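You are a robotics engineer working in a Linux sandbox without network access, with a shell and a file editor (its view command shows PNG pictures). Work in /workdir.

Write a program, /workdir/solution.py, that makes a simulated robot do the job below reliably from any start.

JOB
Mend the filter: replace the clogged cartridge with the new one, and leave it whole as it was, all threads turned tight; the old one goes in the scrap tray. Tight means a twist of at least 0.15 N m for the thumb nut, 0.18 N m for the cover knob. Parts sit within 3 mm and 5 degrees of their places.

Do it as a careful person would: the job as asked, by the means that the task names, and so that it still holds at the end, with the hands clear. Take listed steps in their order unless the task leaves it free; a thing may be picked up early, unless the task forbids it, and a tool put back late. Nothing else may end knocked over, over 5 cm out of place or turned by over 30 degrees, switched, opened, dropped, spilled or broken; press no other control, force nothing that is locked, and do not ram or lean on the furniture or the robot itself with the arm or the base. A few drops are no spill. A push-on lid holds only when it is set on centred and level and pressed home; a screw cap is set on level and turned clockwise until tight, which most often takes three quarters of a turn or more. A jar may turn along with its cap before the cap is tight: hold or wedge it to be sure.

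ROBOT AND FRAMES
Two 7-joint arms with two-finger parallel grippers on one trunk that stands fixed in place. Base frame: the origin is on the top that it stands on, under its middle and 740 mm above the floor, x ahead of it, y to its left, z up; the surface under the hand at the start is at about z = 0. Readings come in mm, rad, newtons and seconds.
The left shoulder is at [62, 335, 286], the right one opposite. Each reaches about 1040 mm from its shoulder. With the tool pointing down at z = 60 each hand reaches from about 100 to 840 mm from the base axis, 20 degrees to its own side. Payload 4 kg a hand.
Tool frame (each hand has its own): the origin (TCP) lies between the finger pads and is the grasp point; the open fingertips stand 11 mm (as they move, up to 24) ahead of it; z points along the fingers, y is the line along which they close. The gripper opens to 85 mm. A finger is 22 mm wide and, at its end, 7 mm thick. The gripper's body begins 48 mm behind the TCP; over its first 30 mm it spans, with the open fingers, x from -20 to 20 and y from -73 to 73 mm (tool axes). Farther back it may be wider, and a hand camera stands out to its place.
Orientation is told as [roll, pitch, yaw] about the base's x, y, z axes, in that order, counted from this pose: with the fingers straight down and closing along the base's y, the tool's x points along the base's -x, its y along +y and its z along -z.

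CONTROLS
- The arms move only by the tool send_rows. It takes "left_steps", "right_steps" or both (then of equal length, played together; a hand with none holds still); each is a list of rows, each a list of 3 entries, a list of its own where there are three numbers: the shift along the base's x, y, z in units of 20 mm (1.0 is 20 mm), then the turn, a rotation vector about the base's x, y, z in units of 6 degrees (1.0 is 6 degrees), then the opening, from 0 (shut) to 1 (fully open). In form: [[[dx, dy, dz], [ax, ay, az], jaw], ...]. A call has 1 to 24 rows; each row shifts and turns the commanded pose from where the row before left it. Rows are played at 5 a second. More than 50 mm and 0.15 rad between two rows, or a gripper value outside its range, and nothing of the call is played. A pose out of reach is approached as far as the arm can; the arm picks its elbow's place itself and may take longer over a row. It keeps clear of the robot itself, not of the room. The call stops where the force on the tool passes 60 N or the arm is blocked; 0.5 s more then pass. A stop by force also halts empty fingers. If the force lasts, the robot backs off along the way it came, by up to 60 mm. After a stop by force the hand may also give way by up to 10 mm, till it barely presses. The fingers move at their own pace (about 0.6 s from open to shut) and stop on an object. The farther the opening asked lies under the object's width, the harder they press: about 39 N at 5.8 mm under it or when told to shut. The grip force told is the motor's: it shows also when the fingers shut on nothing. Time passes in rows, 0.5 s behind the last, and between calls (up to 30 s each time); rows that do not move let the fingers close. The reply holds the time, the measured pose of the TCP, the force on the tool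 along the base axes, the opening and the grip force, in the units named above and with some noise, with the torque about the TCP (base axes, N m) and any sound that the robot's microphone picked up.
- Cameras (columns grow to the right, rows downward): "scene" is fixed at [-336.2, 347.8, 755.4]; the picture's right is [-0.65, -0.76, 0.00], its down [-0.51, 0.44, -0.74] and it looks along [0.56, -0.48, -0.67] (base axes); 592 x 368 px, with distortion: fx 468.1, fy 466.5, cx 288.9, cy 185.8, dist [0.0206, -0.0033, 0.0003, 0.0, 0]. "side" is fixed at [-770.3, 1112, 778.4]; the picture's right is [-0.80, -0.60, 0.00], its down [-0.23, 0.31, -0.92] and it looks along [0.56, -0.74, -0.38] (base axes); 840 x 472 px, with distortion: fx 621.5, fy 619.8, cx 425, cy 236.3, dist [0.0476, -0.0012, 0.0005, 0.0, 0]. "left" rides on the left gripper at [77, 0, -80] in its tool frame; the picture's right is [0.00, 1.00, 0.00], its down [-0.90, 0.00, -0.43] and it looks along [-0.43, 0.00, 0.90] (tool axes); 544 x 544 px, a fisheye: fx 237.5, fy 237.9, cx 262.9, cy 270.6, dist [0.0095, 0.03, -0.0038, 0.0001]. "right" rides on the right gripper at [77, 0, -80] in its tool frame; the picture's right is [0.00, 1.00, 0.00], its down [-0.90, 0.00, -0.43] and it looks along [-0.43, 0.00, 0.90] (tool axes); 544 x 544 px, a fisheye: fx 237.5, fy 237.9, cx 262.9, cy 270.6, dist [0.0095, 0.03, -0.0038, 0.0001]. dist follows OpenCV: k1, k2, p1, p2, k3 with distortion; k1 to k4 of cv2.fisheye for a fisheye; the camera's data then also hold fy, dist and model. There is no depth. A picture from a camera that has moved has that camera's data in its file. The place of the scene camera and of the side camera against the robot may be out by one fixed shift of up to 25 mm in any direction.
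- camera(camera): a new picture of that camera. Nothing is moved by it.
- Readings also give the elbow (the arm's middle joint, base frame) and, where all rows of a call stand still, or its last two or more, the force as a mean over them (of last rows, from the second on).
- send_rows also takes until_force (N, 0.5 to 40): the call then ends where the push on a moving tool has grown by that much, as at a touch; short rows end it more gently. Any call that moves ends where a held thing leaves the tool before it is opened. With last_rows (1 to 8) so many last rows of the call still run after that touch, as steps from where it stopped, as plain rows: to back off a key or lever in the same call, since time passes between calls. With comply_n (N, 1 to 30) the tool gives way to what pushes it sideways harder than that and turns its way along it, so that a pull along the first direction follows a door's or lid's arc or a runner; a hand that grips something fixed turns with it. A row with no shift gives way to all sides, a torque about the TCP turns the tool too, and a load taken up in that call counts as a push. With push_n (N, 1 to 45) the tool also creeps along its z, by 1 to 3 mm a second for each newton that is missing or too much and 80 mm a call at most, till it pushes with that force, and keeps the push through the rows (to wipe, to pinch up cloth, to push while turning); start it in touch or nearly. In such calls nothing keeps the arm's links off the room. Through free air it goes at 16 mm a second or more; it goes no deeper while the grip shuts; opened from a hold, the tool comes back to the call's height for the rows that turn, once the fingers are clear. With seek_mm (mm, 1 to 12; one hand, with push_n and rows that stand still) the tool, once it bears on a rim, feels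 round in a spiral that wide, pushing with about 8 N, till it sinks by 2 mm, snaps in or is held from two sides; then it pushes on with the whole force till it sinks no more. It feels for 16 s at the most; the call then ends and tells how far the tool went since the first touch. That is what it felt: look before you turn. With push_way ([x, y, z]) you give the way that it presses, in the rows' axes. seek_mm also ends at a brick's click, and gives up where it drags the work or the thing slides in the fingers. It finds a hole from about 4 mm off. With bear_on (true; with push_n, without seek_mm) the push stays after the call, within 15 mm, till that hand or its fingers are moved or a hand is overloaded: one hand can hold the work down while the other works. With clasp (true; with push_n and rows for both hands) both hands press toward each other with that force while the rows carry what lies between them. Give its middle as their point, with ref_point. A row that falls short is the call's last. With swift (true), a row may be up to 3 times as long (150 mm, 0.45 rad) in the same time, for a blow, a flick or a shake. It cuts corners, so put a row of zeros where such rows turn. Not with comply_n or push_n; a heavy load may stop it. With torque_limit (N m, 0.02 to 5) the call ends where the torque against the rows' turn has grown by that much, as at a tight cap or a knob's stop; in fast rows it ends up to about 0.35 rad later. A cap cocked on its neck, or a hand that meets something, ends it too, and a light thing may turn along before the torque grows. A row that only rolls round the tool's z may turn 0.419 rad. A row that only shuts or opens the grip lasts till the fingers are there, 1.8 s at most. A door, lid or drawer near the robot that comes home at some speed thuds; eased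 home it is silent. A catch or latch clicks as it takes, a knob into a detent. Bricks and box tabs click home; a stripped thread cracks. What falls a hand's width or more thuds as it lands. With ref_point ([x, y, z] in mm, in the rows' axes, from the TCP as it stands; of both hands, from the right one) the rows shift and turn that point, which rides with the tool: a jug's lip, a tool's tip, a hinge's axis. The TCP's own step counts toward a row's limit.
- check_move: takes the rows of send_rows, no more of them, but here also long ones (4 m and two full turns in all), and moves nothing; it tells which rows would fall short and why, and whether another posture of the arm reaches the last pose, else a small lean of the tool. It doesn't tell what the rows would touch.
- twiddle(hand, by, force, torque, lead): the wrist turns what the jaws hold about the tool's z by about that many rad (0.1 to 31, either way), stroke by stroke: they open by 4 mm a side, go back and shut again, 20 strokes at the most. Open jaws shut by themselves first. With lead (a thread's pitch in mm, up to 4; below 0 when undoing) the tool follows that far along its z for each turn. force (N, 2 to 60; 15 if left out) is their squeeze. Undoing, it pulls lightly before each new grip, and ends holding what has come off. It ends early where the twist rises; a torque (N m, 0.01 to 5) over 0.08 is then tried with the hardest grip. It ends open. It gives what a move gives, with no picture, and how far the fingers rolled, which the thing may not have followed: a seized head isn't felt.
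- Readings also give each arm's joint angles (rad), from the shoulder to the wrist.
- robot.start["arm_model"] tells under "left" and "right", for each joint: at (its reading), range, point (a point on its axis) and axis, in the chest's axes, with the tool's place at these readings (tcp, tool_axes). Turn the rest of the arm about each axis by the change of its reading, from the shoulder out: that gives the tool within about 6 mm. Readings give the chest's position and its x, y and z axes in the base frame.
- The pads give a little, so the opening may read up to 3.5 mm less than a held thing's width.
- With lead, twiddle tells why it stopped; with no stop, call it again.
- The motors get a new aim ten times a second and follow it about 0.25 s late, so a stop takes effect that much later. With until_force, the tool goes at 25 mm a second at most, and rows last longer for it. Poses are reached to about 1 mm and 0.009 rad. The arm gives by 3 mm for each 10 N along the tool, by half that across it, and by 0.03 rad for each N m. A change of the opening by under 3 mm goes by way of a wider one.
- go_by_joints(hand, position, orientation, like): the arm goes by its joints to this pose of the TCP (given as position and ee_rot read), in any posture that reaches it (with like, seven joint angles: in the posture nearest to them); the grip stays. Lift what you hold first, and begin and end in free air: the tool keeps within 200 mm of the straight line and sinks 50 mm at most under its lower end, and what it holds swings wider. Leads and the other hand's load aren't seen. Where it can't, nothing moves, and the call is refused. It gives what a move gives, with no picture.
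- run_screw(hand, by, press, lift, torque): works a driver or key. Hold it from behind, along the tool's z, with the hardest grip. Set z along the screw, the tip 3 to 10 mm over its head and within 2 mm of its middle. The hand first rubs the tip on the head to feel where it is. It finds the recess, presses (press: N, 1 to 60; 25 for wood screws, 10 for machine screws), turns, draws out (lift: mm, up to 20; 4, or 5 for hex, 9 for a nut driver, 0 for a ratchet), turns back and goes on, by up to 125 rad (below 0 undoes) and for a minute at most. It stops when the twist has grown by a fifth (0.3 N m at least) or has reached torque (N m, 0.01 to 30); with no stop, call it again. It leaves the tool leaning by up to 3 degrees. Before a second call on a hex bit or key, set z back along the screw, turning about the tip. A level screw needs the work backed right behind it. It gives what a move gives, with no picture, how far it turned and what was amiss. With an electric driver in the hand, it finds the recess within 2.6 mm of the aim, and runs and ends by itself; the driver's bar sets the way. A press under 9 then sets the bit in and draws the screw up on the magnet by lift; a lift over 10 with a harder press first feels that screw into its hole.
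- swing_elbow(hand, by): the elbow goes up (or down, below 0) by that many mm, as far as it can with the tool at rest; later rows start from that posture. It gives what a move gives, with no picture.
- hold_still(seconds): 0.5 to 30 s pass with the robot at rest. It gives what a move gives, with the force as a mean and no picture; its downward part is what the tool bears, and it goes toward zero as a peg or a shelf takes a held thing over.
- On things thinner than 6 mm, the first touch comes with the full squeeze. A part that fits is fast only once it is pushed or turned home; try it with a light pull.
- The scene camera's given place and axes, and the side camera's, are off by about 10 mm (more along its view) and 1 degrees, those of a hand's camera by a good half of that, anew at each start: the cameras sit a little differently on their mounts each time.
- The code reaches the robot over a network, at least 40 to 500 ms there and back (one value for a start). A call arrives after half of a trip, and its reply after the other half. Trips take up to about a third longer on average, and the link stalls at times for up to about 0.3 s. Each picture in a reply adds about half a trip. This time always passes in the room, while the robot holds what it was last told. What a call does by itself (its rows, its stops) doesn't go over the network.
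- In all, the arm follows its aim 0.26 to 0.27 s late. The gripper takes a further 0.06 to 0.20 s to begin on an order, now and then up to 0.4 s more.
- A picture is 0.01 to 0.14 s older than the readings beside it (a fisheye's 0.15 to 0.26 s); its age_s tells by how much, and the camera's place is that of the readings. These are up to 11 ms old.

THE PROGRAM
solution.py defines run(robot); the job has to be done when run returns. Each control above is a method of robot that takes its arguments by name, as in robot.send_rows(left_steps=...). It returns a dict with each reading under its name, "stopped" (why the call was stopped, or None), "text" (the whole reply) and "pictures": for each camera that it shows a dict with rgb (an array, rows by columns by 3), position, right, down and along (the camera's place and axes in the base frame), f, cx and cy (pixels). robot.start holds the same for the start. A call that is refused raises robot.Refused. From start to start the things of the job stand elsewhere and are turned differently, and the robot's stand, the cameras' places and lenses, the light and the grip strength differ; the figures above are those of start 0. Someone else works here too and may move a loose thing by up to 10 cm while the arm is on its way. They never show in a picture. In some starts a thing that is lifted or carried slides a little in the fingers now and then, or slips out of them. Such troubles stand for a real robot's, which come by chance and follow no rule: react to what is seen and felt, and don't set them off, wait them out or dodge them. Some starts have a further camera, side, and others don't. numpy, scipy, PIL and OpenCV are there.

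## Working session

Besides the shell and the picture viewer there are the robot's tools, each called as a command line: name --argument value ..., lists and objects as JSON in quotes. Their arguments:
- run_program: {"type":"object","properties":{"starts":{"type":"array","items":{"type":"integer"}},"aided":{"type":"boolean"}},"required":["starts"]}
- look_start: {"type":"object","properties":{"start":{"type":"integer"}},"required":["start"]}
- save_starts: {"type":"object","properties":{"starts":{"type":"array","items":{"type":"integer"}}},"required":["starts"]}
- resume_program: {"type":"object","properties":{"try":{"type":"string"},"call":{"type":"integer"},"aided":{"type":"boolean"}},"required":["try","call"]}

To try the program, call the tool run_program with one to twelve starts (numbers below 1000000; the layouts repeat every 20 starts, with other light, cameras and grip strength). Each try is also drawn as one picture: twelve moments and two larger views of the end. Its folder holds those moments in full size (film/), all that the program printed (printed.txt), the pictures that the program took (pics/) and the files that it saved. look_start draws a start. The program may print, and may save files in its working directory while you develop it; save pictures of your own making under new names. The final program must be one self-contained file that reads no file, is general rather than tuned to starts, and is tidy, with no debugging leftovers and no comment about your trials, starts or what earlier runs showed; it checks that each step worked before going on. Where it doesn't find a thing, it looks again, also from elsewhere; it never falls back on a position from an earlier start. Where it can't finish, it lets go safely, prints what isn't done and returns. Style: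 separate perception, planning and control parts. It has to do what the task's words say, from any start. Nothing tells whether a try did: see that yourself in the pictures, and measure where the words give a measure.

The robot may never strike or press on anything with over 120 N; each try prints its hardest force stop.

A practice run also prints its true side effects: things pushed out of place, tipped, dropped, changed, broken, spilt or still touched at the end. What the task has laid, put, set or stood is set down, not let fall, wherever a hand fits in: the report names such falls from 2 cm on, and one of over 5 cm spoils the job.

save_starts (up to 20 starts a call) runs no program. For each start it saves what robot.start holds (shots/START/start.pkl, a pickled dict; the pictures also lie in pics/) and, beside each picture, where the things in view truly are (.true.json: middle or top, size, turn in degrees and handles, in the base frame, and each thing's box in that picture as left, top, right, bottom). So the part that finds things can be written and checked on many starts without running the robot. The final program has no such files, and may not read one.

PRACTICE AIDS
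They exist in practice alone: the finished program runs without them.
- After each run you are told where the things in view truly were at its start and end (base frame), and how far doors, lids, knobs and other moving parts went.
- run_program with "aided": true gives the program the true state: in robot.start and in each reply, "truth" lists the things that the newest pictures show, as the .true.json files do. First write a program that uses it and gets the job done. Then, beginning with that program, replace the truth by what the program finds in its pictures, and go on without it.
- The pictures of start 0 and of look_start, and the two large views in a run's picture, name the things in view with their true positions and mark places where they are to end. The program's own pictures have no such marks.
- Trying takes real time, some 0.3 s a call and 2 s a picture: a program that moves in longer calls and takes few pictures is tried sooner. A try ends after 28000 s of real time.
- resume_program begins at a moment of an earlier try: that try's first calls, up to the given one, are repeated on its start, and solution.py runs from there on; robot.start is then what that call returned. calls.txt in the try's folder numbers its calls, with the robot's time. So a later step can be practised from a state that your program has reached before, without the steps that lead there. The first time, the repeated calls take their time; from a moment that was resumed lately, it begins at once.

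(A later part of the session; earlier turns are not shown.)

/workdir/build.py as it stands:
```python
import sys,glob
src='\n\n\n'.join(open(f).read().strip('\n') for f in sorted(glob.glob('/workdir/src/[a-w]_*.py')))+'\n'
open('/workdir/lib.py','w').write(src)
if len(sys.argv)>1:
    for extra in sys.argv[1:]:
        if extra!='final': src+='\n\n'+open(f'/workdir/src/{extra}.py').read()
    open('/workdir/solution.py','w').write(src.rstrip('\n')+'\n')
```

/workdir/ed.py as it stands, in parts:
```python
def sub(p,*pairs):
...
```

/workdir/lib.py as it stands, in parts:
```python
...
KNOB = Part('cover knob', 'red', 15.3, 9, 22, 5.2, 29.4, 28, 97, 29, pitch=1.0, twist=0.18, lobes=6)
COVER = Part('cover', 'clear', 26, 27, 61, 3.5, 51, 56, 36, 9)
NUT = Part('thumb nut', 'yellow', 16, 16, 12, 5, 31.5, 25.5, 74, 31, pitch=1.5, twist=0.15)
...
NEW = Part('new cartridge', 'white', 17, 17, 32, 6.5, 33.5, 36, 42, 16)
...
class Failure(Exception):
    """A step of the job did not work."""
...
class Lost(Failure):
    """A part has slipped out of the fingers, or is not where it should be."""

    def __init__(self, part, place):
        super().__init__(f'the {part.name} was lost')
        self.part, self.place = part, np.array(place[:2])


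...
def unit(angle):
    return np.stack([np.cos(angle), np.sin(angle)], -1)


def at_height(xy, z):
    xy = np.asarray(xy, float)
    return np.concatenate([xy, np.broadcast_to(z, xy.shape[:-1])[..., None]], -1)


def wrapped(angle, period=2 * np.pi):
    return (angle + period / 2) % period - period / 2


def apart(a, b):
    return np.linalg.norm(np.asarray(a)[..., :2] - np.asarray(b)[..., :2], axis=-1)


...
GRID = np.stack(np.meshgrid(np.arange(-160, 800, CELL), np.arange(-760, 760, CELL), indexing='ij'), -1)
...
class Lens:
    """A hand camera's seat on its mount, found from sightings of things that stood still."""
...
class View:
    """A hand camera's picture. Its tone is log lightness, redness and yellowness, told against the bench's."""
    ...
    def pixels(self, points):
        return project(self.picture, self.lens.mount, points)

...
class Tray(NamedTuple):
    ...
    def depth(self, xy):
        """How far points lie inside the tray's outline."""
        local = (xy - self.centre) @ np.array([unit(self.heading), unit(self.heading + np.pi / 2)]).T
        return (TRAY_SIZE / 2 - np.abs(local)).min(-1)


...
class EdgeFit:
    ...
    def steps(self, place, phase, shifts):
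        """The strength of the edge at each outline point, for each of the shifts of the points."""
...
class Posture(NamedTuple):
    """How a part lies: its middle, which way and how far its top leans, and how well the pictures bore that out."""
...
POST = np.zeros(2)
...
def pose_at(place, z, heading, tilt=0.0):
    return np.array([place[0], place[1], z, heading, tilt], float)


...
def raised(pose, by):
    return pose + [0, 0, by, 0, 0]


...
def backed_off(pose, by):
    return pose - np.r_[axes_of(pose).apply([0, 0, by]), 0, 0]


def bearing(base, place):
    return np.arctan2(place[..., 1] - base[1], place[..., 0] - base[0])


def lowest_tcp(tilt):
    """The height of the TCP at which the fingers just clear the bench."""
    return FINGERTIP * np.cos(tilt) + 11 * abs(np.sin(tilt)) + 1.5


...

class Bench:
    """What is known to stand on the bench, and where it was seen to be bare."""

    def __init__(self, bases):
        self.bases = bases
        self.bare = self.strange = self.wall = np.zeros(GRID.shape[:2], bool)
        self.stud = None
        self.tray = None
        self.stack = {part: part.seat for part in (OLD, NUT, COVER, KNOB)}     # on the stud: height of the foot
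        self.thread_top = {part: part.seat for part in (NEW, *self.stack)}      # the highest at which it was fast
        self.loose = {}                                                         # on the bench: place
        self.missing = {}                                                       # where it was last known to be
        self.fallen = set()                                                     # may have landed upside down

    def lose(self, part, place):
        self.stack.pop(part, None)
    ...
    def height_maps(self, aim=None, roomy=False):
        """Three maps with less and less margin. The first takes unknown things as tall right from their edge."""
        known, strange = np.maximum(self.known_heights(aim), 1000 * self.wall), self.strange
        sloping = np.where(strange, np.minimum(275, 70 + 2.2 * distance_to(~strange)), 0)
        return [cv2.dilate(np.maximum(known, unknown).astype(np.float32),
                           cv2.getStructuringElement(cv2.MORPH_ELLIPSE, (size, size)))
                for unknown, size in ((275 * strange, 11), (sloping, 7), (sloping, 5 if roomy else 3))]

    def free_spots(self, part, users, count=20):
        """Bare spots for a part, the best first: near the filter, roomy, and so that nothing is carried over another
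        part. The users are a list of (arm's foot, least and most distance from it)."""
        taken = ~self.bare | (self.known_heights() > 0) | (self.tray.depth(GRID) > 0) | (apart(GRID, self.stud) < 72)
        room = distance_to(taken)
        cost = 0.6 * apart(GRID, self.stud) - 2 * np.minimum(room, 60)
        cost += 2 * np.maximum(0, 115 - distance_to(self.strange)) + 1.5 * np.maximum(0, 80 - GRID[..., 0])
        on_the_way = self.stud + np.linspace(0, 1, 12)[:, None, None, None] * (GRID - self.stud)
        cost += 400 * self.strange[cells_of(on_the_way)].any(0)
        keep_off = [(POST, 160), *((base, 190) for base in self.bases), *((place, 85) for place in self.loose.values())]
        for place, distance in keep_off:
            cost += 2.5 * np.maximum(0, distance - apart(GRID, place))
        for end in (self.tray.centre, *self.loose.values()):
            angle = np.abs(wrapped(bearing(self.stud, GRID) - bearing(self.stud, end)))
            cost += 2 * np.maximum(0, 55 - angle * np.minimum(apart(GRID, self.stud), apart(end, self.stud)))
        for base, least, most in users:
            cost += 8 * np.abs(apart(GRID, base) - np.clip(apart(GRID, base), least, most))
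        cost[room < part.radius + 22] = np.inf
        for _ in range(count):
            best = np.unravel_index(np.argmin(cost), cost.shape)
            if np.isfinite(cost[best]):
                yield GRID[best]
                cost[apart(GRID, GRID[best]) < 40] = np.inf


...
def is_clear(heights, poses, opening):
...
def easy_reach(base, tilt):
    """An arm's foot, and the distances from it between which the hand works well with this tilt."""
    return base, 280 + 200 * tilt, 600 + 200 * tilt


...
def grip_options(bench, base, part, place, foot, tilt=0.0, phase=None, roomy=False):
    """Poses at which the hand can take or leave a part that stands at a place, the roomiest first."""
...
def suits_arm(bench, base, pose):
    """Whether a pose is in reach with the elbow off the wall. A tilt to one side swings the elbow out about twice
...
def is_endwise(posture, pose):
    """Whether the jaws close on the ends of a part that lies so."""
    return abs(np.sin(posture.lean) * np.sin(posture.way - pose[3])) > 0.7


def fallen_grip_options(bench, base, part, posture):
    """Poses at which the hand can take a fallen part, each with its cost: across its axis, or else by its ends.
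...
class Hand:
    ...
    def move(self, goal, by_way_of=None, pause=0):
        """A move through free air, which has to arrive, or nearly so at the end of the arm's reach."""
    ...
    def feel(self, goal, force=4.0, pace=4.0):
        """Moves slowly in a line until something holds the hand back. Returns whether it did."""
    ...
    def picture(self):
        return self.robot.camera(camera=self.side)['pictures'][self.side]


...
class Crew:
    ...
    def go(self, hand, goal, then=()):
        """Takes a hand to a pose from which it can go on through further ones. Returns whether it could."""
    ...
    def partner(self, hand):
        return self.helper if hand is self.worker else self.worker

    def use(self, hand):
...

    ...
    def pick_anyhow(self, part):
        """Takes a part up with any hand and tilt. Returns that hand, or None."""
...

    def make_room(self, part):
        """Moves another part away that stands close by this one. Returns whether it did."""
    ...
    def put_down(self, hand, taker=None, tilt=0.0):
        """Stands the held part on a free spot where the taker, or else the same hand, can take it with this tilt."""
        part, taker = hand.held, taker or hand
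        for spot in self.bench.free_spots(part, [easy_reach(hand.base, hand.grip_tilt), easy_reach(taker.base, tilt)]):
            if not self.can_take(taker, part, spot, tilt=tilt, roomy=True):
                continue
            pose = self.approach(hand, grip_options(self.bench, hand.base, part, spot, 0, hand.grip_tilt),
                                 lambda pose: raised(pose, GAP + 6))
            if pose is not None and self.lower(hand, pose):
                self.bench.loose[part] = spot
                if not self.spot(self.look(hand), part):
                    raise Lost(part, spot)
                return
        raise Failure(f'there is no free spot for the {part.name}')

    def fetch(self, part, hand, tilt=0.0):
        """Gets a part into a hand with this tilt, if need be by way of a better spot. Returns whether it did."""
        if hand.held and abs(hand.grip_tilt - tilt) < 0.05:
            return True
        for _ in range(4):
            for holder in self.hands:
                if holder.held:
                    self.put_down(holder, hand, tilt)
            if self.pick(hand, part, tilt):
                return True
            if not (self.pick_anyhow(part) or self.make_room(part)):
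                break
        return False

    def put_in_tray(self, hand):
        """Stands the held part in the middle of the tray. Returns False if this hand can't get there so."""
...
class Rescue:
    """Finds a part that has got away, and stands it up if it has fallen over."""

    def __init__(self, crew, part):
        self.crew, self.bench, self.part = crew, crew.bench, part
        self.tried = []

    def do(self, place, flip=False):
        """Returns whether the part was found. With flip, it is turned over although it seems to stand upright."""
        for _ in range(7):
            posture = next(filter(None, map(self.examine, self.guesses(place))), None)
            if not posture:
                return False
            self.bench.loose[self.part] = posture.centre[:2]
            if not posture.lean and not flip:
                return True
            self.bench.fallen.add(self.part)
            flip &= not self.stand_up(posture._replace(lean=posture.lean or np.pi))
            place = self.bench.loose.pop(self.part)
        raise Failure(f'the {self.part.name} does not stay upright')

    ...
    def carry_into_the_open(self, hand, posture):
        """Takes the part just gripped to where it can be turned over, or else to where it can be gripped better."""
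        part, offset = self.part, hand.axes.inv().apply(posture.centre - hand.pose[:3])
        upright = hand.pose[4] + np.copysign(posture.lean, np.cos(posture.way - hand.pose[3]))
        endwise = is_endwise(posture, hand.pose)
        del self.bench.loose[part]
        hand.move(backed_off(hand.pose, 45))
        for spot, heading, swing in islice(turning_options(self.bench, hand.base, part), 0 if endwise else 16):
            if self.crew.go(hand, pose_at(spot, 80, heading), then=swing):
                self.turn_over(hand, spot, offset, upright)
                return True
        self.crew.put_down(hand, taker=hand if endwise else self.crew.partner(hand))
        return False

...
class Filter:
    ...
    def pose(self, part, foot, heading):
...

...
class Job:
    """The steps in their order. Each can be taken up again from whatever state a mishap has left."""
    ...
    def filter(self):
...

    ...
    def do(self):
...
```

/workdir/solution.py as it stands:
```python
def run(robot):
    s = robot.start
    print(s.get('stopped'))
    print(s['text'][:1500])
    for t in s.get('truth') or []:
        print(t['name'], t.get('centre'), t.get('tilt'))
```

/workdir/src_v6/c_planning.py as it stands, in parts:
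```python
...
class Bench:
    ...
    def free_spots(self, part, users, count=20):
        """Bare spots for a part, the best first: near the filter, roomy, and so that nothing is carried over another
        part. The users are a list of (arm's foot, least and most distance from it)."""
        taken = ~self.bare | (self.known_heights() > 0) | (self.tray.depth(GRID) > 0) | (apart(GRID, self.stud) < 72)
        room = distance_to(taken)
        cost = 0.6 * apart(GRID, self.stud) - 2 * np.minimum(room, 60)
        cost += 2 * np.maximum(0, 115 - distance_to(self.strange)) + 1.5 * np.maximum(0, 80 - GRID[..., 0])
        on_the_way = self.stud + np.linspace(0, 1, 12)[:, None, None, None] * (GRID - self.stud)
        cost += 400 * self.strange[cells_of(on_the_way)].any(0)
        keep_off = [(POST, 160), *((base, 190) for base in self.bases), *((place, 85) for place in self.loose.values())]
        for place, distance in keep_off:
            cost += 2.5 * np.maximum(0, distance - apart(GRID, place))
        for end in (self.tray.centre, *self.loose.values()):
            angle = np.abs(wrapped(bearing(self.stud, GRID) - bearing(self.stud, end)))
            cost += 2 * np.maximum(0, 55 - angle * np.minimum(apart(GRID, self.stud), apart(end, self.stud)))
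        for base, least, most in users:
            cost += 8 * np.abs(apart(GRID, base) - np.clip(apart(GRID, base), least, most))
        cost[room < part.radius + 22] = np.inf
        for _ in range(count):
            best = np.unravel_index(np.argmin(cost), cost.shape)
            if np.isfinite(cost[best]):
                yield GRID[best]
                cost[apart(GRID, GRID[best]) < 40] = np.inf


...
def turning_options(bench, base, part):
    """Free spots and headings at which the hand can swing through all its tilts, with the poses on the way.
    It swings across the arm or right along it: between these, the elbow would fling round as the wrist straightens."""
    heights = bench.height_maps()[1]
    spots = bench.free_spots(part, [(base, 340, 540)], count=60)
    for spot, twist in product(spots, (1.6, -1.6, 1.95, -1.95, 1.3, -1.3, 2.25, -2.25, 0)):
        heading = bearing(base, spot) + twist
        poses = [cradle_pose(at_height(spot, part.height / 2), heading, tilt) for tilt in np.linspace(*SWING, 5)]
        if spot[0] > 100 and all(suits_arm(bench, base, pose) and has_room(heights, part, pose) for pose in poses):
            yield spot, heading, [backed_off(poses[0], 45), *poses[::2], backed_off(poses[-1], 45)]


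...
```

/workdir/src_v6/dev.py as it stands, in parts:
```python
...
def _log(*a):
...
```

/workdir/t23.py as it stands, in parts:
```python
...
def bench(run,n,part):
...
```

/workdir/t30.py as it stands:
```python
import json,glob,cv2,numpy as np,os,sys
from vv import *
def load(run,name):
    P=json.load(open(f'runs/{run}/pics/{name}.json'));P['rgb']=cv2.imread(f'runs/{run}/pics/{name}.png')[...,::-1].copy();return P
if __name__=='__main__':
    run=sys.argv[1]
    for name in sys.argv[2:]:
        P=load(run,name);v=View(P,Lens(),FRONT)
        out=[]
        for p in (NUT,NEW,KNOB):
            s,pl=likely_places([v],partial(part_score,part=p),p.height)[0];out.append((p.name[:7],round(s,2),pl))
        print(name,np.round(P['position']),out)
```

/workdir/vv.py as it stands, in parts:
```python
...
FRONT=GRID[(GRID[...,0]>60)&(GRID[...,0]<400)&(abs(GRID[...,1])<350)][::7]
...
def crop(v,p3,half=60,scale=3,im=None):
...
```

run_program --starts '[127,129]' --aided true

```text
start 127: the program ran to its end; ended at 921 s after 487 calls; force stops 0; side effects: none; picture: runs/032_start127/film.png
truly, at the start (base frame, mm): new cartridge middle [-4.0, 267.0, 16.0], turned 165.0 degrees; filter cover middle [226.0, 170.0, 67.0], turned -135.0 degrees; thumb nut middle [226.0, 170.0, 80.0], turned -135.0 degrees; cover knob middle [226.0, 170.0, 108.0], turned -135.0 degrees; clogged cartridge middle [226.0, 170.0, 58.0], turned -135.0 degrees; vac scrap top [362.0, 274.0, 4.0], turned -105.0 degrees; filter leaflet middle [435.0, -104.0, 133.0], turned -145.0 degrees; scrap tray middle [362.0, 274.0, 18.0], turned -105.0 degrees
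truly, at the end (base frame, mm): new cartridge middle [227.0, 170.0, 58.0], turned 20.0 degrees; filter cover middle [227.0, 169.0, 67.0], turned -135.0 degrees; thumb nut middle [226.0, 170.0, 80.0], turned -140.0 degrees; cover knob middle [226.0, 170.0, 108.0], turned 73.0 degrees; clogged cartridge middle [363.0, 273.0, 20.0], turned 160.0 degrees; vac scrap top [362.0, 274.0, 4.0], turned -105.0 degrees; filter leaflet middle [435.0, -104.0, 133.0], turned -145.0 degrees
Mishap: the thumb nut was lost.
The thumb nut is tight, with 0.34 N m.
The cover knob is tight, with 0.39 N m.
returned at t=921 calls=487 pics=42 cpu=36; 216:the thumb nut was lost

start 129: the program ran to its end; ended at 1066 s after 487 calls; force stops 0; side effects: none; picture: runs/032_start129/film.png
truly, at the start (base frame, mm): new cartridge middle [131.0, -133.0, 16.0], turned -48.0 degrees; filter cover middle [140.0, 130.0, 67.0], turned -90.0 degrees; thumb nut middle [140.0, 130.0, 80.0], turned -90.0 degrees; cover knob middle [140.0, 130.0, 108.0], turned -90.0 degrees; clogged cartridge middle [140.0, 130.0, 58.0], turned -90.0 degrees; vac scrap top [210.0, 371.0, 4.0], turned -94.0 degrees; filter leaflet middle [462.0, 24.0, 133.0], turned -75.0 degrees; thread sealant tin middle [555.0, 590.0, 38.0], turned -76.0 degrees; scrap tray middle [210.0, 371.0, 18.0], turned -94.0 degrees
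truly, at the end (base frame, mm): new cartridge middle [140.0, 129.0, 58.0], turned -27.0 degrees; filter cover middle [140.0, 130.0, 67.0], turned -90.0 degrees; thumb nut middle [140.0, 130.0, 80.0], turned 140.0 degrees; cover knob middle [140.0, 130.0, 108.0], turned 135.0 degrees; clogged cartridge middle [211.0, 369.0, 20.0], turned 179.0 degrees; vac scrap top [210.0, 371.0, 4.0], turned -94.0 degrees
The thumb nut is tight, with 0.33 N m.
The cover knob is tight, with 0.39 N m.
returned at t=1066 calls=487 pics=39 cpu=33
```

```bash
cd /workdir; grep -n "^# \(pick\|put_down\|fetch\|!!!\)" runs/032_start127/log.txt | cut -c1-120; n=$(grep -n "^# fetch new" runs/032_start127/log.txt | head -1 | cut -d: -f1); sed -n "$n,$((n+50))p" runs/032_start127/log.txt | grep -v "check NO" | cut -c1-200
```

```text
153:# put_down right 
169:# put_down right 
241:# put_down right 
244:# !!! TROUBLE the thumb nut was lost
277:# fetch clogged cartridge right 0.0 
278:# fetch -> True
288:# fetch new cartridge right 
289:# pick right new cartridge 0.0 
290:# pick -> False
291:# pick left new cartridge 0.0 False 
292:# pick -> False
293:# pick right new cartridge 0.0 False 
294:# pick -> False
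295:# pick left new cartridge -0.35 False 
296:# pick -> False
297:# pick right new cartridge -0.35 False 
312:# pick -> True
313:# put_down right right 0.0 
320:# pick right new cartridge 0.0 
331:# pick -> True
332:# fetch -> True
345:# fetch thumb nut right 
346:# pick right thumb nut 0.0 
358:# pick -> True
359:# fetch -> True
440:# fetch cover right 
441:# pick right cover 0.0 
453:# pick -> True
454:# fetch -> True
467:# fetch cover knob right 
468:# pick right cover knob 0.0 
480:# pick -> True
481:# fetch -> True
# fetch new cartridge right 
# pick right new cartridge 0.0 
# pick -> False
# pick left new cartridge 0.0 False 
# pick -> False
# pick right new cartridge 0.0 False 
# pick -> False
# pick left new cartridge -0.35 False 
# pick -> False
# pick right new cartridge -0.35 False 
  255 t473 R move<go 24 p 14.8,90.0,205.6 r 0.000,-0.002,-0.658 F -0.1,-0.6,-0.5 Tz 0.01 w 57.6 q 1.0,0.6,-1.1,1.7,0.6,1.2,0.2,207,-131,628  
  256 t474 R move<go 7 p 0.2,224.2,146.8 r 0.000,-0.002,-0.660 F 0.5,0.0,-0.4 Tz -0.02 w 57.6 q 1.2,0.9,-1.0,1.3,0.8,1.3,0.3,185,-17,538  
  257 PIC right W-4,267,16 C317,77,31 N99,130,6/y129 K229,40,11/y-24 O363,273,20 T362,274,4/y-105
   fit new cartridge foot 0.0 at -5.2,266.3 guess-off -1.2,6.3 ph 0 e 0.77 c 1.00  err -1.2,-0.7 truefoot 0
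  260 t480 R move<go 17 p -28.5,248.8,101.2 r 0.004,-0.348,0.635 F -0.2,0.9,0.1 Tz 0.0 w 57.6 q 1.4,1.0,-1.0,1.4,1.2,1.3,1.1,130,19,507  
  261 PIC right W-4,267,16 C317,77,31 N99,130,6/y129 K229,40,11/y-24 O363,273,20 T362,274,4/y-105
   fit new cartridge foot 0.0 at -3.6,266.5 guess-off 1.6,0.3 ph 0 e 0.75 c 1.00  err 0.4,-0.5 truefoot 0
  262 t481 R move<close_on 1 p -20.2,254.5,77.6 r 0.002,-0.347,0.637 F -0.3,-0.8,0.4 Tz -0.02 w 57.6 q 1.4,1.1,-1.0,1.4,1.3,1.3,1.1,132,26,496  
  263 t484 R feel<close_on 13 until_force=4.0 p -6.3,263.8,34.9 r 0.001,-0.347,0.635 F 0.0,-0.1,0.7 Tz 0.0 w 57.6 q 1.4,1.1,-0.9,1.4,1.3,1.2,1.1,140,41,469  
  264 t485 R set_jaws<grip 1 p -6.3,263.9,35.2 r 0.003,-0.347,0.635 F 0.1,0.2,0.2 Tz -0.02 w 33.8 q 1.4,1.1,-0.9,1.4,1.3,1.2,1.1,140,41,469  
  265 t486 R move<pick 1 p -6.2,263.6,55.4 r 0.003,-0.347,0.635 F -0.8,-0.8,-0.2 Tz -0.01 w 33.8 q 1.4,1.1,-1.0,1.4,1.3,1.2,1.1,143,33,479  
# pick -> True
# put_down right right 0.0 
  267 t492 R move<go 20 p 148.7,63.9,55.5 r 0.004,-0.347,-1.794 F 0.1,-0.2,-0.1 Tz 0.02 w 33.8 q 0.9,0.9,-0.7,1.6,0.5,1.2,-0.5,262,-66,542  
  268 t495 R feel<lower 22 until_force=4.0 p 148.4,63.2,35.5 r 0.004,-0.347,-1.794 F 0.0,0.4,0.1 Tz 0.05 w 33.8 q 1.0,1.0,-0.7,1.6,0.6,1.2,-0.5,264,-54,530 STOP row 13 (right hand): the force on the t
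  269 t496 R set_jaws<release 1 p 148.4,63.2,35.5 r 0.004,-0.347,-1.794 F -0.4,-0.3,-0.0 Tz 0.01 w 49.4 q 1.0,1.0,-0.7,1.6,0.6,1.2,-0.5,264,-54,530  
  270 t497 R move<lower 4 p 154.6,86.6,101.0 r 0.004,-0.347,-1.794 F -0.3,-0.2,1.1 Tz -0.05 w 49.4 q 1.0,0.9,-0.7,1.5,0.5,1.3,-0.4,251,-70,552  
  271 PIC right W147,60,16 C317,77,31 N99,130,6/y129 K229,40,11/y-24 O363,273,20 T362,274,4/y-105
   fit new cartridge foot 0.0 at 148.1,59.9 guess-off 0.1,-0.1 ph 0 e 0.72 c 1.00  err 1.1,-0.1 truefoot 0
# pick right new cartridge 0.0 
  273 t500 R move<go 6 p 149.0,59.9,151.5 r 0.002,0.002,-1.791 F -0.2,-0.2,0.8 Tz -0.01 w 57.0 q 0.8,0.6,-0.8,1.9,0.5,0.9,-0.5,224,-185,646  
  274 PIC right W147,60,16 C317,77,31 N99,130,6/y129 K229,40,11/y-24 O363,273,20 T362,274,4/y-105
   fit new cartridge foot 0.0 at 148.2,59.5 guess-off 0.1,-0.4 ph 0 e 0.77 c 1.00  err 1.2,-0.5 truefoot 0
  276 t502 R move<go 4 p 149.0,59.3,105.3 r 0.002,0.000,-1.791 F 0.0,0.1,-0.5 Tz 0.0 w 57.0 q 0.8,0.6,-0.8,1.9,0.6,0.8,-0.6,232,-155,631  
  277 PIC right W147,60,16 C317,77,31 N99,130,6/y129 K229,40,11/y-24 O363,273,20 T362,274,4/y-105
   fit new cartridge foot 0.0 at 148.2,59.8 guess-off -0.0,0.3 ph 0 e 0.76 c 1.00  err 1.2,-0.2 truefoot 0
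  278 t504 R move<close_on 1 p 148.4,59.8,80.1 r 0.002,0.000,-1.791 F 0.5,-0.2,-0.4 Tz 0.01 w 57.0 q 0.9,0.7,-0.7,2.0,0.6,0.7,-0.6,235,-142,619  
  279 t507 R feel<close_on 13 until_force=4.0 p 147.9,59.4,34.7 r 0.002,0.000,-1.791 F 0.4,0.7,-0.7 Tz 0.0 w 57.0 q 0.9,0.7,-0.6,2.0,0.7,0.6,-0.7,236,-106,597  
  280 t508 R set_jaws<grip 1 p 148.0,59.6,34.8 r 0.002,0.000,-1.796 F -0.1,-0.2,0.0 Tz 0.03 w 33.7 q 0.9,0.7,-0.6,2.0,0.7,0.6,-0.7,234,-107,597  
  281 t509 R move<pick 1 p 148.6,59.4,55.4 r 0.002,0.002,-1.796 F 0.5,0.1,-0.6 Tz 0.03 w 33.7 q 0.9,0.7,-0.7,2.0,0.7,0.7,-0.7,238,-121,607  
# pick -> True
# fetch -> True
# set_on new cartridge 
  283 t512 R move<go 10 p 226.9,169.1,159.8 r 0.002,0.003,-1.897 F 0.5,0.3,-0.1 Tz -0.02 w 33.7 q 0.8,0.8,-0.7,1.4,0.5,1.2,-0.4,258,-119,590  
# slide_on new cartridge 42 
  284 t517 R feel<bears_over 24 until_force=4 p 226.7,168.7,113.5 r 0.003,0.002,-1.897 F 0.1,0.2,0.0 Tz -0.03 w 33.7 q 0.9,0.8,-0.7,1.5,0.6,1.1,-0.5,267,-102,576  
  285 t522 R feel<bears_over 24 until_force=4 p 227.2,169.4,76.9 r 0.002,0.002,-1.897 F -0.8,-0.1,0.8 Tz -0.01 w 33.7 q 0.9,0.9,-0.7,1.5,0.6,1.0,-0.5,272,-91,560 STOP row 22 (right hand): the force on
  286 t524 R set_jaws<release 1 p 227.2,169.4,76.8 r 0.002,0.002,-1.897 F 0.1,-0.1,0.2 Tz 0.0 w 49.3 q 0.9,0.9,-0.7,1.5,0.6,1.0,-0.5,272,-91,560  
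```

```bash
cd /workdir && cat > solution.py <<'E'
def run(robot):
    s = robot.start
    print(s.get('stopped'))
    print(s['text'][:1500])
    for t in s.get('truth') or []:
        print(t['name'], t.get('centre'), t.get('tilt'))
E
echo probe written
```

```text
probe written
```

resume_program --try "031_start127" --call 261 --aided true

```text
start 127: the program ran to its end; ended at 463 s after 0 calls; force stops 0; side effects: none; picture: runs/033_start127/film.png
truly, at the start (base frame, mm): new cartridge middle [-4.0, 267.0, 16.0], turned 165.0 degrees; filter cover middle [226.0, 170.0, 67.0], turned -135.0 degrees; thumb nut middle [226.0, 170.0, 80.0], turned -135.0 degrees; cover knob middle [226.0, 170.0, 108.0], turned -135.0 degrees; clogged cartridge middle [226.0, 170.0, 58.0], turned -135.0 degrees; vac scrap top [362.0, 274.0, 4.0], turned -105.0 degrees; filter leaflet middle [435.0, -104.0, 133.0], turned -145.0 degrees; scrap tray middle [362.0, 274.0, 18.0], turned -105.0 degrees
truly, at the end (base frame, mm): new cartridge middle [23.0, 244.0, 16.0], turned 154.0 degrees; filter cover middle [316.0, 77.0, 31.0], turned -149.0 degrees; thumb nut middle [100.0, 128.0, 6.0], turned 128.0 degrees; cover knob middle [228.0, 39.0, 11.0], turned -25.0 degrees; clogged cartridge middle [362.0, 273.0, 20.0], turned 160.0 degrees; vac scrap top [362.0, 274.0, 4.0], turned -105.0 degrees; scrap tray middle [362.0, 274.0, 18.0], turned -105.0 degrees
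stopped in row 8 (right hand): the held thing left the tool; the commanded pose is now the measured one
clock: 463.3
left_position: [161.6, 590.6, 480.1]
left_ee_rot: [0.002, -0.002, -1.943]
left_wrist_force: [0.7, 0.7, 0.2]
left_torque: [-0.01, 0.01, 0.0]
left_width: 85.5
left_finger_force: 0.1
left_joint angles: [-0.906, -0.065, 0.272, 1.363, 0.016, 1.841, -0.017]
left_elbow: [41.7, 313.3, 705.5]
right_position: [58.7, 205.0, 56.1]
right_ee_rot: [0.005, -0.351, -0.149]
right_wrist_force: [0.5, 0.6, -0.9]
right_torque: [-0.07, 0.1, -0.04]
right_width: 17.6
right_finger_force: 0.0
right_joint angles: [1.33, 1.077, -0.881, 1.393, 1.089, 1.374, 0.559]
right_elbow: [157.5, 28.9, 488.2]
right joints allow a turn about the tool's z of: [0.873, -2.618]
chest position: [-0.0, -0.0, 285.7]
chest axes: [[1.0, 0.0, 0.0], [0.0, 1.0, 0.0], [0.0, 0.0, 1.0]]
stopped in row 8 (right hand): the held thing left the tool; the commanded pose is now the measured one
new cartridge [23.0, 244.0, 16.0] 0
filter cover [316.0, 77.0, 31.0] 0
thumb nut [100.0, 128.0, 6.0] 0
cover knob [228.0, 39.0, 11.0] 0
clogged cartridge [362.0, 273.0, 20.0] 0
vac scrap None None
scrap tray [362.0, 274.0, 18.0] 0
```

```bash
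cd /workdir && python3 build.py final && cmp solution.py final_v6.py && echo restored
```

```text
restored
```

```bash
cd /workdir; cat > t31.py <<'E'
from t23 import *
b,t=bench('032_start127',277,NUT)
b.loose.pop(NEW,None)
def opts(part,place):
    b.loose[part]=place
    n=sum(next(S.grip_options(b,base,part,place,0,tilt),None) is not None for base in b.bases for tilt in S.TILTS)
    f=sorted([(round(c,1),i,np.round(p[3]-S.bearing(base,place),1),p[4]) for i,base in enumerate(b.bases) for c,p in S.fallen_grip_options(b,base,part,S.Posture(at_height(place,part.height/2),0,0,1))])
    del b.loose[part]
    return n,len(f),[tuple(float(x) for x in e) for e in f[:3]]
for part in (NUT,NEW,COVER):
    old=b.loose.pop(part,None)
    for a in (-1.6,-0.8,0,0.93,1.6):
        pl=(51+part.radius)*unit(a);print(part.name,'post',np.round(pl),*opts(part,pl))
    for a in (-1.6,-0.8):
        pl=b.bases[0]+(47+part.radius)*unit(a);print(part.name,'foot',np.round(pl),*opts(part,pl))
    for a,r in ((-0.785,42),(-2.36,60),(2.36,42)):
        pl=b.stud+(r+part.radius)*unit(a);print(part.name,'block',np.round(pl),*opts(part,pl))
    if old is not None:b.loose[part]=old
E
OMP_NUM_THREADS=1 python3 t31.py; python3 - <<'E'
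import cv2,numpy as np
from t30 import *
ims=[]
for name in ('312_right','327_right'):
    P=load('031_start127',name);v=View(P,Lens(),FRONT);im=P['rgb'][...,::-1].copy()
    u0=v.pixels(np.array([0,0,60.]));sc=3;half=100
    out=crop(v,[0,0,60],half,sc)
    for r,z,c in((50,0,(0,255,0)),(50,45,(0,255,255)),(55,160,(255,0,255))):
        for p in v.pixels(at_height(r*unit(np.linspace(0,6.28,60)),z)):
            cv2.circle(out,tuple(int(x) for x in (p-u0+half)*sc),1,c,-1)
    ims.append(out)
cv2.imwrite('v/b.png',np.hstack(ims))
E
```

```text
thumb nut post [ -2. -67.] 0 3 [(4.5, 0.0, 0.0, -0.35), (5.0, 0.0, 0.0, -0.65), (5.6, 0.0, 0.5, -0.35)]
thumb nut post [ 47. -48.] 0 7 [(4.7, 0.0, 1.0, -0.35), (5.1, 0.0, 0.5, -0.65), (5.4, 0.0, -2.1, 0.65)]
thumb nut post [67.  0.] 0 14 [(3.8, 0.0, 1.6, -0.35), (3.8, 1.0, -1.6, -0.35), (4.3, 0.0, -1.6, 0.65)]
thumb nut post [40. 54.] 0 6 [(4.5, 1.0, 2.6, 0.65), (4.6, 1.0, -0.5, -0.35), (5.1, 1.0, -0.5, -0.65)]
thumb nut post [-2. 67.] 0 3 [(4.5, 1.0, 0.0, -0.35), (5.0, 1.0, 0.0, -0.65), (5.6, 1.0, -0.5, -0.35)]
thumb nut foot [ 60. 268.] 0 12 [(3.0, 0.0, 0.0, -0.65), (4.0, 1.0, 0.0, 0.65), (5.1, 0.0, -0.5, -0.65)]
thumb nut foot [106. 286.] 0 9 [(4.1, 1.0, 0.5, 0.65), (4.9, 1.0, -2.1, -0.35), (5.0, 1.0, -2.6, -0.35)]
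thumb nut block [267. 129.] 0 4 [(4.5, 0.0, 0.0, -0.35), (4.9, 1.0, -2.1, -0.35), (5.2, 1.0, 1.0, 0.0)]
thumb nut block [172. 116.] 0 12 [(3.6, 1.0, -0.5, 0.35), (3.9, 0.0, 2.1, 0.35), (4.7, 1.0, -1.0, 0.35)]
thumb nut block [185. 211.] 0 0 []
new cartridge post [ -2. -68.] 0 4 [(4.5, 0.0, 0.0, -0.35), (5.0, 0.0, 0.0, -0.65), (5.6, 0.0, 0.5, -0.35)]
new cartridge post [ 47. -49.] 0 6 [(4.6, 0.0, 0.5, -0.35), (4.7, 0.0, 1.0, -0.35), (5.1, 0.0, 0.5, -0.65)]
new cartridge post [68.  0.] 2 14 [(3.3, 0.0, 1.6, -0.65), (3.3, 1.0, -1.6, -0.65), (3.8, 0.0, 1.6, -0.35)]
new cartridge post [41. 55.] 0 6 [(4.5, 1.0, 2.6, 0.65), (4.6, 1.0, -0.5, -0.35), (5.1, 1.0, -0.5, -0.65)]
new cartridge post [-2. 68.] 0 4 [(4.5, 1.0, 0.0, -0.35), (5.0, 1.0, 0.0, -0.65), (5.6, 1.0, -0.5, -0.35)]
new cartridge foot [ 60. 267.] 0 12 [(3.0, 0.0, 0.0, -0.65), (4.0, 1.0, 0.0, 0.65), (5.1, 0.0, -0.5, -0.65)]
new cartridge foot [107. 285.] 0 9 [(4.1, 1.0, 0.5, 0.65), (4.9, 1.0, -2.1, -0.35), (5.0, 1.0, -2.6, -0.35)]
new cartridge block [268. 128.] 0 3 [(4.5, 0.0, 0.0, -0.35), (5.7, 1.0, 1.0, 0.35), (5.9, 1.0, -2.1, -0.35)]
new cartridge block [171. 116.] 2 12 [(3.6, 1.0, -0.5, 0.35), (3.9, 0.0, 2.1, 0.35), (4.7, 1.0, -1.0, 0.35)]
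new cartridge block [184. 212.] 0 0 []
cover post [ -2. -77.] 1 3 [(3.0, 0.0, 0.0, -0.65), (4.5, 0.0, 0.0, -0.35), (5.6, 0.0, 0.5, -0.35)]
cover post [ 54. -55.] 2 6 [(3.2, 0.0, 1.0, -0.65), (4.7, 0.0, 1.0, -0.35), (5.6, 0.0, 0.5, -0.35)]
cover post [77.  0.] 4 6 [(2.3, 0.0, 1.6, -0.65), (2.3, 1.0, -1.6, -0.65), (3.3, 0.0, -1.6, 0.65)]
cover post [46. 62.] 2 5 [(3.1, 1.0, -0.5, -0.65), (3.5, 1.0, 2.6, 0.65), (4.6, 1.0, -0.5, -0.35)]
cover post [-2. 77.] 1 3 [(3.0, 1.0, 0.0, -0.65), (4.5, 1.0, 0.0, -0.35), (5.6, 1.0, -0.5, -0.35)]
cover foot [ 60. 258.] 2 6 [(3.0, 0.0, 0.0, -0.65), (4.0, 1.0, 0.0, 0.65), (6.0, 1.0, 2.6, -0.35)]
cover foot [113. 279.] 2 4 [(4.2, 1.0, 1.0, 0.65), (4.9, 1.0, -2.1, -0.35), (5.0, 1.0, -2.6, -0.35)]
cover block [274. 122.] 7 3 [(2.0, 0.0, 0.0, 0.0), (2.4, 1.0, -2.1, 0.0), (2.5, 0.0, 0.0, -0.35)]
cover block [165. 109.] 8 13 [(1.1, 1.0, -0.5, 0.0), (1.4, 0.0, 2.1, 0.0), (1.5, 1.0, 2.6, 0.0)]
cover block [178. 218.] 7 2 [(2.2, 1.0, 1.0, 0.0), (2.4, 1.0, -2.1, 0.0)]
```

View /workdir/v/b.png

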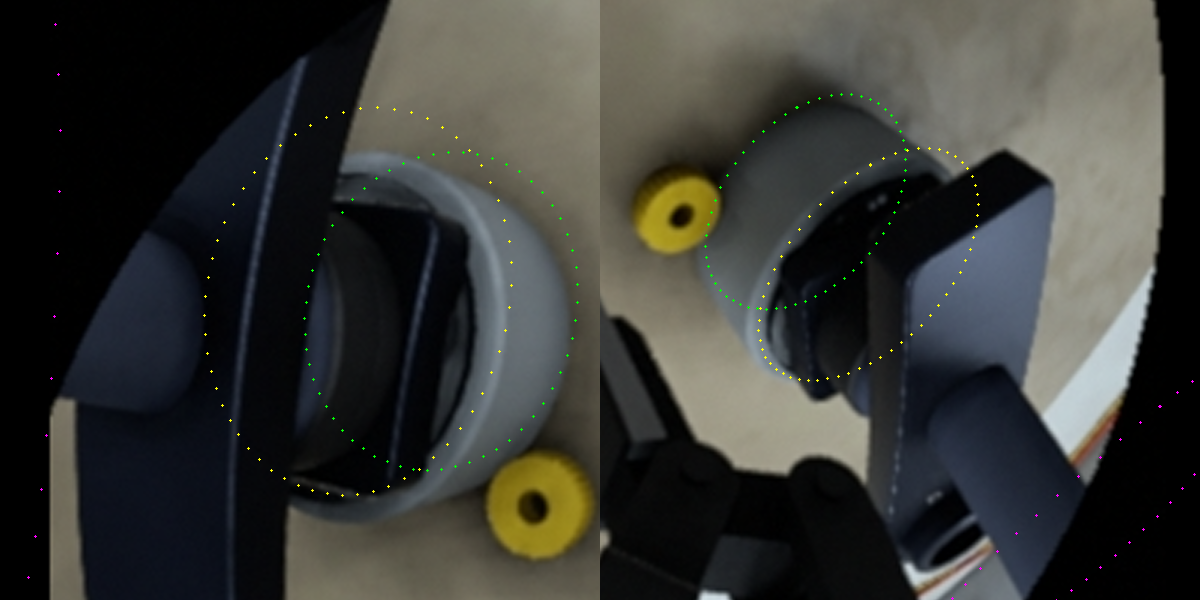

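```bash
cd /workdir && python3 - <<'E'
from ed import sub
sub('a_head.py',
 ('''    """A part has slipped out of the fingers, or is not where it should be."""

    def __init__(self, part, place):
        super().__init__(f'the {part.name} was lost')
''','''    """A part has slipped out of the fingers, or is not where it can be taken."""

    def __init__(self, part, place, how='was lost'):
        super().__init__(f'the {part.name} {how}')
'''))
sub('c_planning.py',
 ("""        self.fallen = set()                                                     # may have landed upside down
""","""        self.fallen = set()                                                     # may have landed upside down
        self.corners = []                                                       # places with no room for a grip
"""),
 ('''    def free_spots(self, part, users, count=20):
        """Bare spots for a part, the best first: near the filter, roomy, and so that nothing is carried over another
        part. The users are a list of (arm's foot, least and most distance from it)."""
''','''    def free_spots(self, part, users, sources=(), count=20):
        """Bare spots for a part, the best first: near the filter, roomy, and so that no other part is on the way from
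        the filter or a further source. The users are a list of (arm's foot, least and most distance from it)."""
'''),
 ("""            angle = np.abs(wrapped(bearing(self.stud, GRID) - bearing(self.stud, end)))
            cost += 2 * np.maximum(0, 55 - angle * np.minimum(apart(GRID, self.stud), apart(end, self.stud)))
""","""            cost += 2 * np.maximum(0, 55 - np.min([off_line(hub, end) for hub in (self.stud, *sources)], 0))
"""),
 ("""class Bench:
""",'''def off_line(hub, end):
    """For each cell, how far its way from a hub runs from that of the end, where the shorter of them stops."""
    return np.abs(wrapped(bearing(hub, GRID) - bearing(hub, end))) * np.minimum(apart(GRID, hub), apart(end, hub))


class Bench:
'''))
sub('e_crew.py',
 ("""        for spot in self.bench.free_spots(part, [easy_reach(hand.base, hand.grip_tilt), easy_reach(taker.base, tilt)]):
""","""        users = [easy_reach(hand.base, hand.grip_tilt), easy_reach(taker.base, tilt)]
        for spot in self.bench.free_spots(part, users, [hand.pose[:2]]):
"""),
 ("""            if not (self.pick_anyhow(part) or self.make_room(part)):
                break
        return False
""","""            if not (self.pick_anyhow(part) or self.make_room(part)):
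                self.bench.corners.append(self.bench.loose[part])
                raise Lost(part, self.bench.loose[part], 'stands in a tight corner')
        return False
"""),
 ('''    """Finds a part that has got away, and stands it up if it has fallen over."""''',
  '''    """Finds a part that has got away, and stands it up in the open if it has fallen over or is in a tight corner."""'''),
 ("""            if not posture.lean and not flip:
                return True
""","""            if not (posture.lean or flip or any(apart(posture.centre, corner) < 15 for corner in self.bench.corners)):
                return True
"""),
 ("lean=posture.lean or np.pi))","lean=posture.lean or flip * np.pi))"),
 ("""raise Failure(f'the {self.part.name} does not stay upright')""","""raise Failure(f'the {self.part.name} could not be stood up in the open')"""),
 ("""        endwise = is_endwise(posture, hand.pose)
        del""","""        turnable = posture.lean and not is_endwise(posture, hand.pose)
        del"""),
 ("0 if endwise else 16","16 if turnable else 0"),
 ("taker=hand if endwise else self.crew.partner(hand)","taker=self.crew.partner(hand) if turnable else hand"))
E
cat > src/x5.py <<'E'
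def _run(robot):
    rng = np.random.default_rng(int(abs(robot.start['left_position'][0]) * 10 + np.asarray(robot.start['pictures']['left']['rgb']).sum()))
    job = Job(robot); crew, bench = job.crew, job.bench; done = set()
    def shove(part):
        place = bench.loose[part]
        targets = [('post', POST, 50), ('post', POST, 50), ('block', bench.stud, 32), ('foot', min(bench.bases, key=lambda b: apart(b, place)), 44)]
        for k in rng.permutation(len(targets)):
            name, at, r = targets[k]
            way = bearing(place, at); d = unit(way); length = apart(place, at) - r - part.radius
            line = place + np.linspace(0, length, 20)[:, None] * d
            others = [x for p, x in bench.loose.items() if p is not part] + ([] if name == 'block' else [bench.stud])
            if length > 220 or any(apart(line, o).min() < (95 if o is bench.stud else 60) for o in others) or bench.tray.depth(line).max() > -45: continue
            for hand, (heading, tilt) in product(crew.hands, ((way + np.pi, -0.6), (way, 0.6))):
                b = bearing(hand.base, place); heading = b + wrapped(heading - b)
                a = pose_at(place - d * (part.radius + 36), lowest_tcp(tilt) + 1, heading, tilt); e = a + np.r_[d * (length + 30), 0, 0, 0]
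                if abs(heading - b) > 2.6 or not suits_arm(bench, hand.base, a) or not suits_arm(bench, hand.base, e): continue
                if not is_clear(bench.height_maps(aim=place)[-1], np.linspace(raised(a, 50), a, 3), 20): continue
                crew.use(hand); hand.opening = 0.55 * part.width
                if not crew.go(hand, raised(a, 70), then=[a, e]): continue
                if hand.feel(a): hand.move(raised(a, 70)); continue
                hand.feel(e, force=4, pace=5)
                hand.move(backed_off(hand.pose, 70)); hand.move(raised(hand.pose, 40))
                bench.loose[part] = place + d * min(length, (hand.pose - backed_off(a, 70))[:2] @ d)
                _log('# SHOVED', part.name, name); hand.picture(); print('shoved', part.name, name)
                return
    plain = job.fit
    def fit(part):
        if part not in done:
            done.add(part); shove(part)
        plain(part)
    job.steps[5:] = [(f'put on the {part.name}', partial(fit, part)) for part in (NEW, NUT, COVER, KNOB)]
    job.do()
E
python3 build.py dev x5; awk 'length>120' lib.py; OMP_NUM_THREADS=1 python3 mock.py $(seq 20 39) | grep -v "is tight" | cut -c1-200
```

```text
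20 ok [] t=816 calls=425 pics=36 maxz=125 high=8 cpu=18 l:cover k@320,-72 l:cover@248,-188 l:thumb n@248,48 r:clogged@134,161
21 ok [] t=814 calls=422 pics=36 maxz=125 high=9 cpu=20 r:cover k@188,168 r:cover@188,84 r:thumb n@272,112 l:clogged@373,387
22 ok [] t=824 calls=432 pics=39 maxz=210 high=13 cpu=25 r:cover k@112,128 r:cover@368,140 r:thumb n@240,0 r:clogged@160,28 r:clogged@282,383
23 ok [] t=788 calls=413 pics=36 maxz=125 high=6 cpu=22 l:cover k@240,-92 l:cover@352,-152 l:thumb n@324,-68 l:clogged@137,-2
24 ok [] t=797 calls=413 pics=36 maxz=125 high=10 cpu=21 r:cover k@196,156 r:cover@208,52 r:thumb n@240,-64 l:clogged@391,473
25 ok [] t=794 calls=416 pics=36 maxz=125 high=8 cpu=20 l:cover k@320,-72 l:cover@200,-200 l:thumb n@172,60 l:clogged@261,150
26 ok [] t=815 calls=417 pics=36 maxz=125 high=14 cpu=21 r:cover k@188,168 r:cover@140,96 r:thumb n@188,256 l:clogged@509,373
27 ok [] t=826 calls=429 pics=39 maxz=125 high=10 cpu=22 r:cover k@224,40 r:cover@344,112 r:thumb n@100,132 r:clogged@362,274 r:new car@287,64
28 ok [] t=835 calls=435 pics=39 maxz=174 high=12 cpu=16 r:cover k@320,28 r:cover@248,-88 r:thumb n@152,156 r:clogged@251,268 l:new car@281,125
29 ok [] t=837 calls=437 pics=39 maxz=125 high=10 cpu=23 r:cover k@232,36 r:cover@192,-40 r:thumb n@224,228 r:clogged@210,371 l:new car@268,-84
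30 ok [] t=793 calls=415 pics=36 maxz=125 high=11 cpu=14 r:cover k@188,-48 r:cover@280,-12 r:thumb n@268,192 r:clogged@192,317
31 ok [] t=813 calls=422 pics=36 maxz=125 high=8 cpu=18 r:cover k@312,112 r:cover@152,164 r:thumb n@256,44 l:clogged@444,461
32 ok [] t=791 calls=415 pics=36 maxz=125 high=9 cpu=20 l:cover k@320,-156 l:cover@248,-52 l:thumb n@80,-140 l:clogged@188,78
33 ok [] t=811 calls=420 pics=36 maxz=125 high=10 cpu=23 r:cover k@204,148 r:cover@116,148 r:thumb n@160,72 l:clogged@336,453
34 ok [] t=828 calls=436 pics=39 maxz=125 high=10 cpu=18 r:cover k@128,148 r:cover@172,-32 r:thumb n@204,204 r:clogged@296,310 l:new car@284,-44
35 ok [] t=832 calls=436 pics=39 maxz=125 high=9 cpu=19 r:cover k@296,112 r:cover@212,132 r:thumb n@372,156 l:clogged@379,433 r:new car@240,48
36 ok [] t=799 calls=414 pics=36 maxz=125 high=9 cpu=15 l:cover k@144,-128 l:cover@256,-68 l:thumb n@64,-148 l:clogged@151,50
37 ok [] t=813 calls=426 pics=36 maxz=125 high=9 cpu=17 r:cover k@196,140 r:cover@180,248 r:thumb n@120,104 l:clogged@412,478
38 ok [] t=808 calls=420 pics=36 maxz=125 high=11 cpu=16 l:cover k@268,-176 l:cover@268,36 l:thumb n@80,-140 r:clogged@197,160
39 ok [] t=803 calls=417 pics=36 maxz=125 high=7 cpu=16 r:cover k@188,168 r:cover@164,76 r:thumb n@320,132 l:clogged@418,328
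```

```bash
cd /workdir && python3 - <<'E'
from ed import sub
sub('c_planning.py',
 (('def off_line(','class Bench:'),''),
 ('''    def free_spots(self, part, users, sources=(), count=20):
        """Bare spots for a part, the best first: near the filter, roomy, and so that no other part is on the way from
        the filter or a further source. The users are a list of (arm's foot, least and most distance from it)."""
''','''    def free_spots(self, part, source, users, count=20):
        """Bare spots for a part, the best first: near the filter, roomy, and with nothing on the way to them from the
        source or the filter. The users are a list of (arm's foot, least and most distance from it)."""
'''),
 (("        for end in (self.tray.centre, *self.loose.values()):","        for base, least, most in users:"),
"""        for hub, end in product((self.stud, source), (self.stud, self.tray.centre, *self.loose.values())):
            angle = np.abs(wrapped(bearing(hub, GRID) - bearing(hub, end)))
            cost += np.maximum(0, 55 - angle * np.minimum(apart(GRID, hub), apart(end, hub)))
"""),
 ("bench.free_spots(part, [(base, 340, 540)], count=60)","bench.free_spots(part, bench.stud, [(base, 340, 540)], count=60)"))
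sub('e_crew.py',("free_spots(part, users, [hand.pose[:2]])","free_spots(part, hand.pose, users)"))
E
python3 build.py dev x5; OMP_NUM_THREADS=1 python3 mock.py 20 22 27 28 29 34 35 | grep -v "is tight" | cut -c1-200
```

```text
20 ok [] t=816 calls=425 pics=36 maxz=125 high=8 cpu=25 l:cover k@320,-72 l:cover@248,-188 l:thumb n@248,48 r:clogged@134,161
22 ok [] t=824 calls=432 pics=39 maxz=210 high=13 cpu=24 r:cover k@112,128 r:cover@368,140 r:thumb n@240,0 r:clogged@160,28 r:clogged@282,383
27 ok [] t=827 calls=430 pics=39 maxz=217 high=14 cpu=25 r:cover k@224,40 r:cover@344,112 r:thumb n@100,132 r:clogged@362,274 r:new car@143,61
28 ok [] t=835 calls=435 pics=39 maxz=174 high=12 cpu=26 r:cover k@320,28 r:cover@248,-88 r:thumb n@152,156 r:clogged@251,268 l:new car@273,137
29 ok [] t=836 calls=436 pics=39 maxz=125 high=10 cpu=25 r:cover k@232,36 r:cover@192,-40 r:thumb n@224,228 r:clogged@210,371 l:new car@264,-88
34 ok [] t=828 calls=436 pics=39 maxz=125 high=10 cpu=22 r:cover k@128,148 r:cover@172,-32 r:thumb n@204,204 r:clogged@296,310 l:new car@284,-44
35 ok [] t=832 calls=436 pics=39 maxz=125 high=9 cpu=23 r:cover k@296,112 r:cover@212,132 r:thumb n@372,156 l:clogged@379,433 r:new car@240,48
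```

```bash
cd /workdir && python3 - <<'E'
from ed import sub
sub('c_planning.py',
 (("        for hub, end in product((self.stud, source)","        for base, least, most in users:"),
"""        for end in (self.tray.centre, *self.loose.values()):
            cost += 2 * np.maximum(0, 55 - np.minimum(off_line(self.stud, end), off_line(source, end)))
"""),
 ("with nothing on the way to them from the\n        source or the filter.","with no other part on the way from the\n        source or the filter."),
 ("""class Bench:
""",'''def off_line(hub, end):
    """For each cell, how far its way from a hub runs from that of the end, where the shorter of them stops."""
    return np.abs(wrapped(bearing(hub, GRID) - bearing(hub, end))) * np.minimum(apart(GRID, hub), apart(end, hub))


class Bench:
'''))
E
python3 build.py dev x5; awk 'length>120' lib.py; OMP_NUM_THREADS=1 python3 mock.py 27 28 | grep -v "is tight" | cut -c1-200
```

```text
27 ok [] t=826 calls=429 pics=39 maxz=125 high=10 cpu=25 r:cover k@224,40 r:cover@344,112 r:thumb n@100,132 r:clogged@362,274 r:new car@287,64
28 ok [] t=835 calls=435 pics=39 maxz=174 high=12 cpu=24 r:cover k@320,28 r:cover@248,-88 r:thumb n@152,156 r:clogged@251,268 l:new car@281,125
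```

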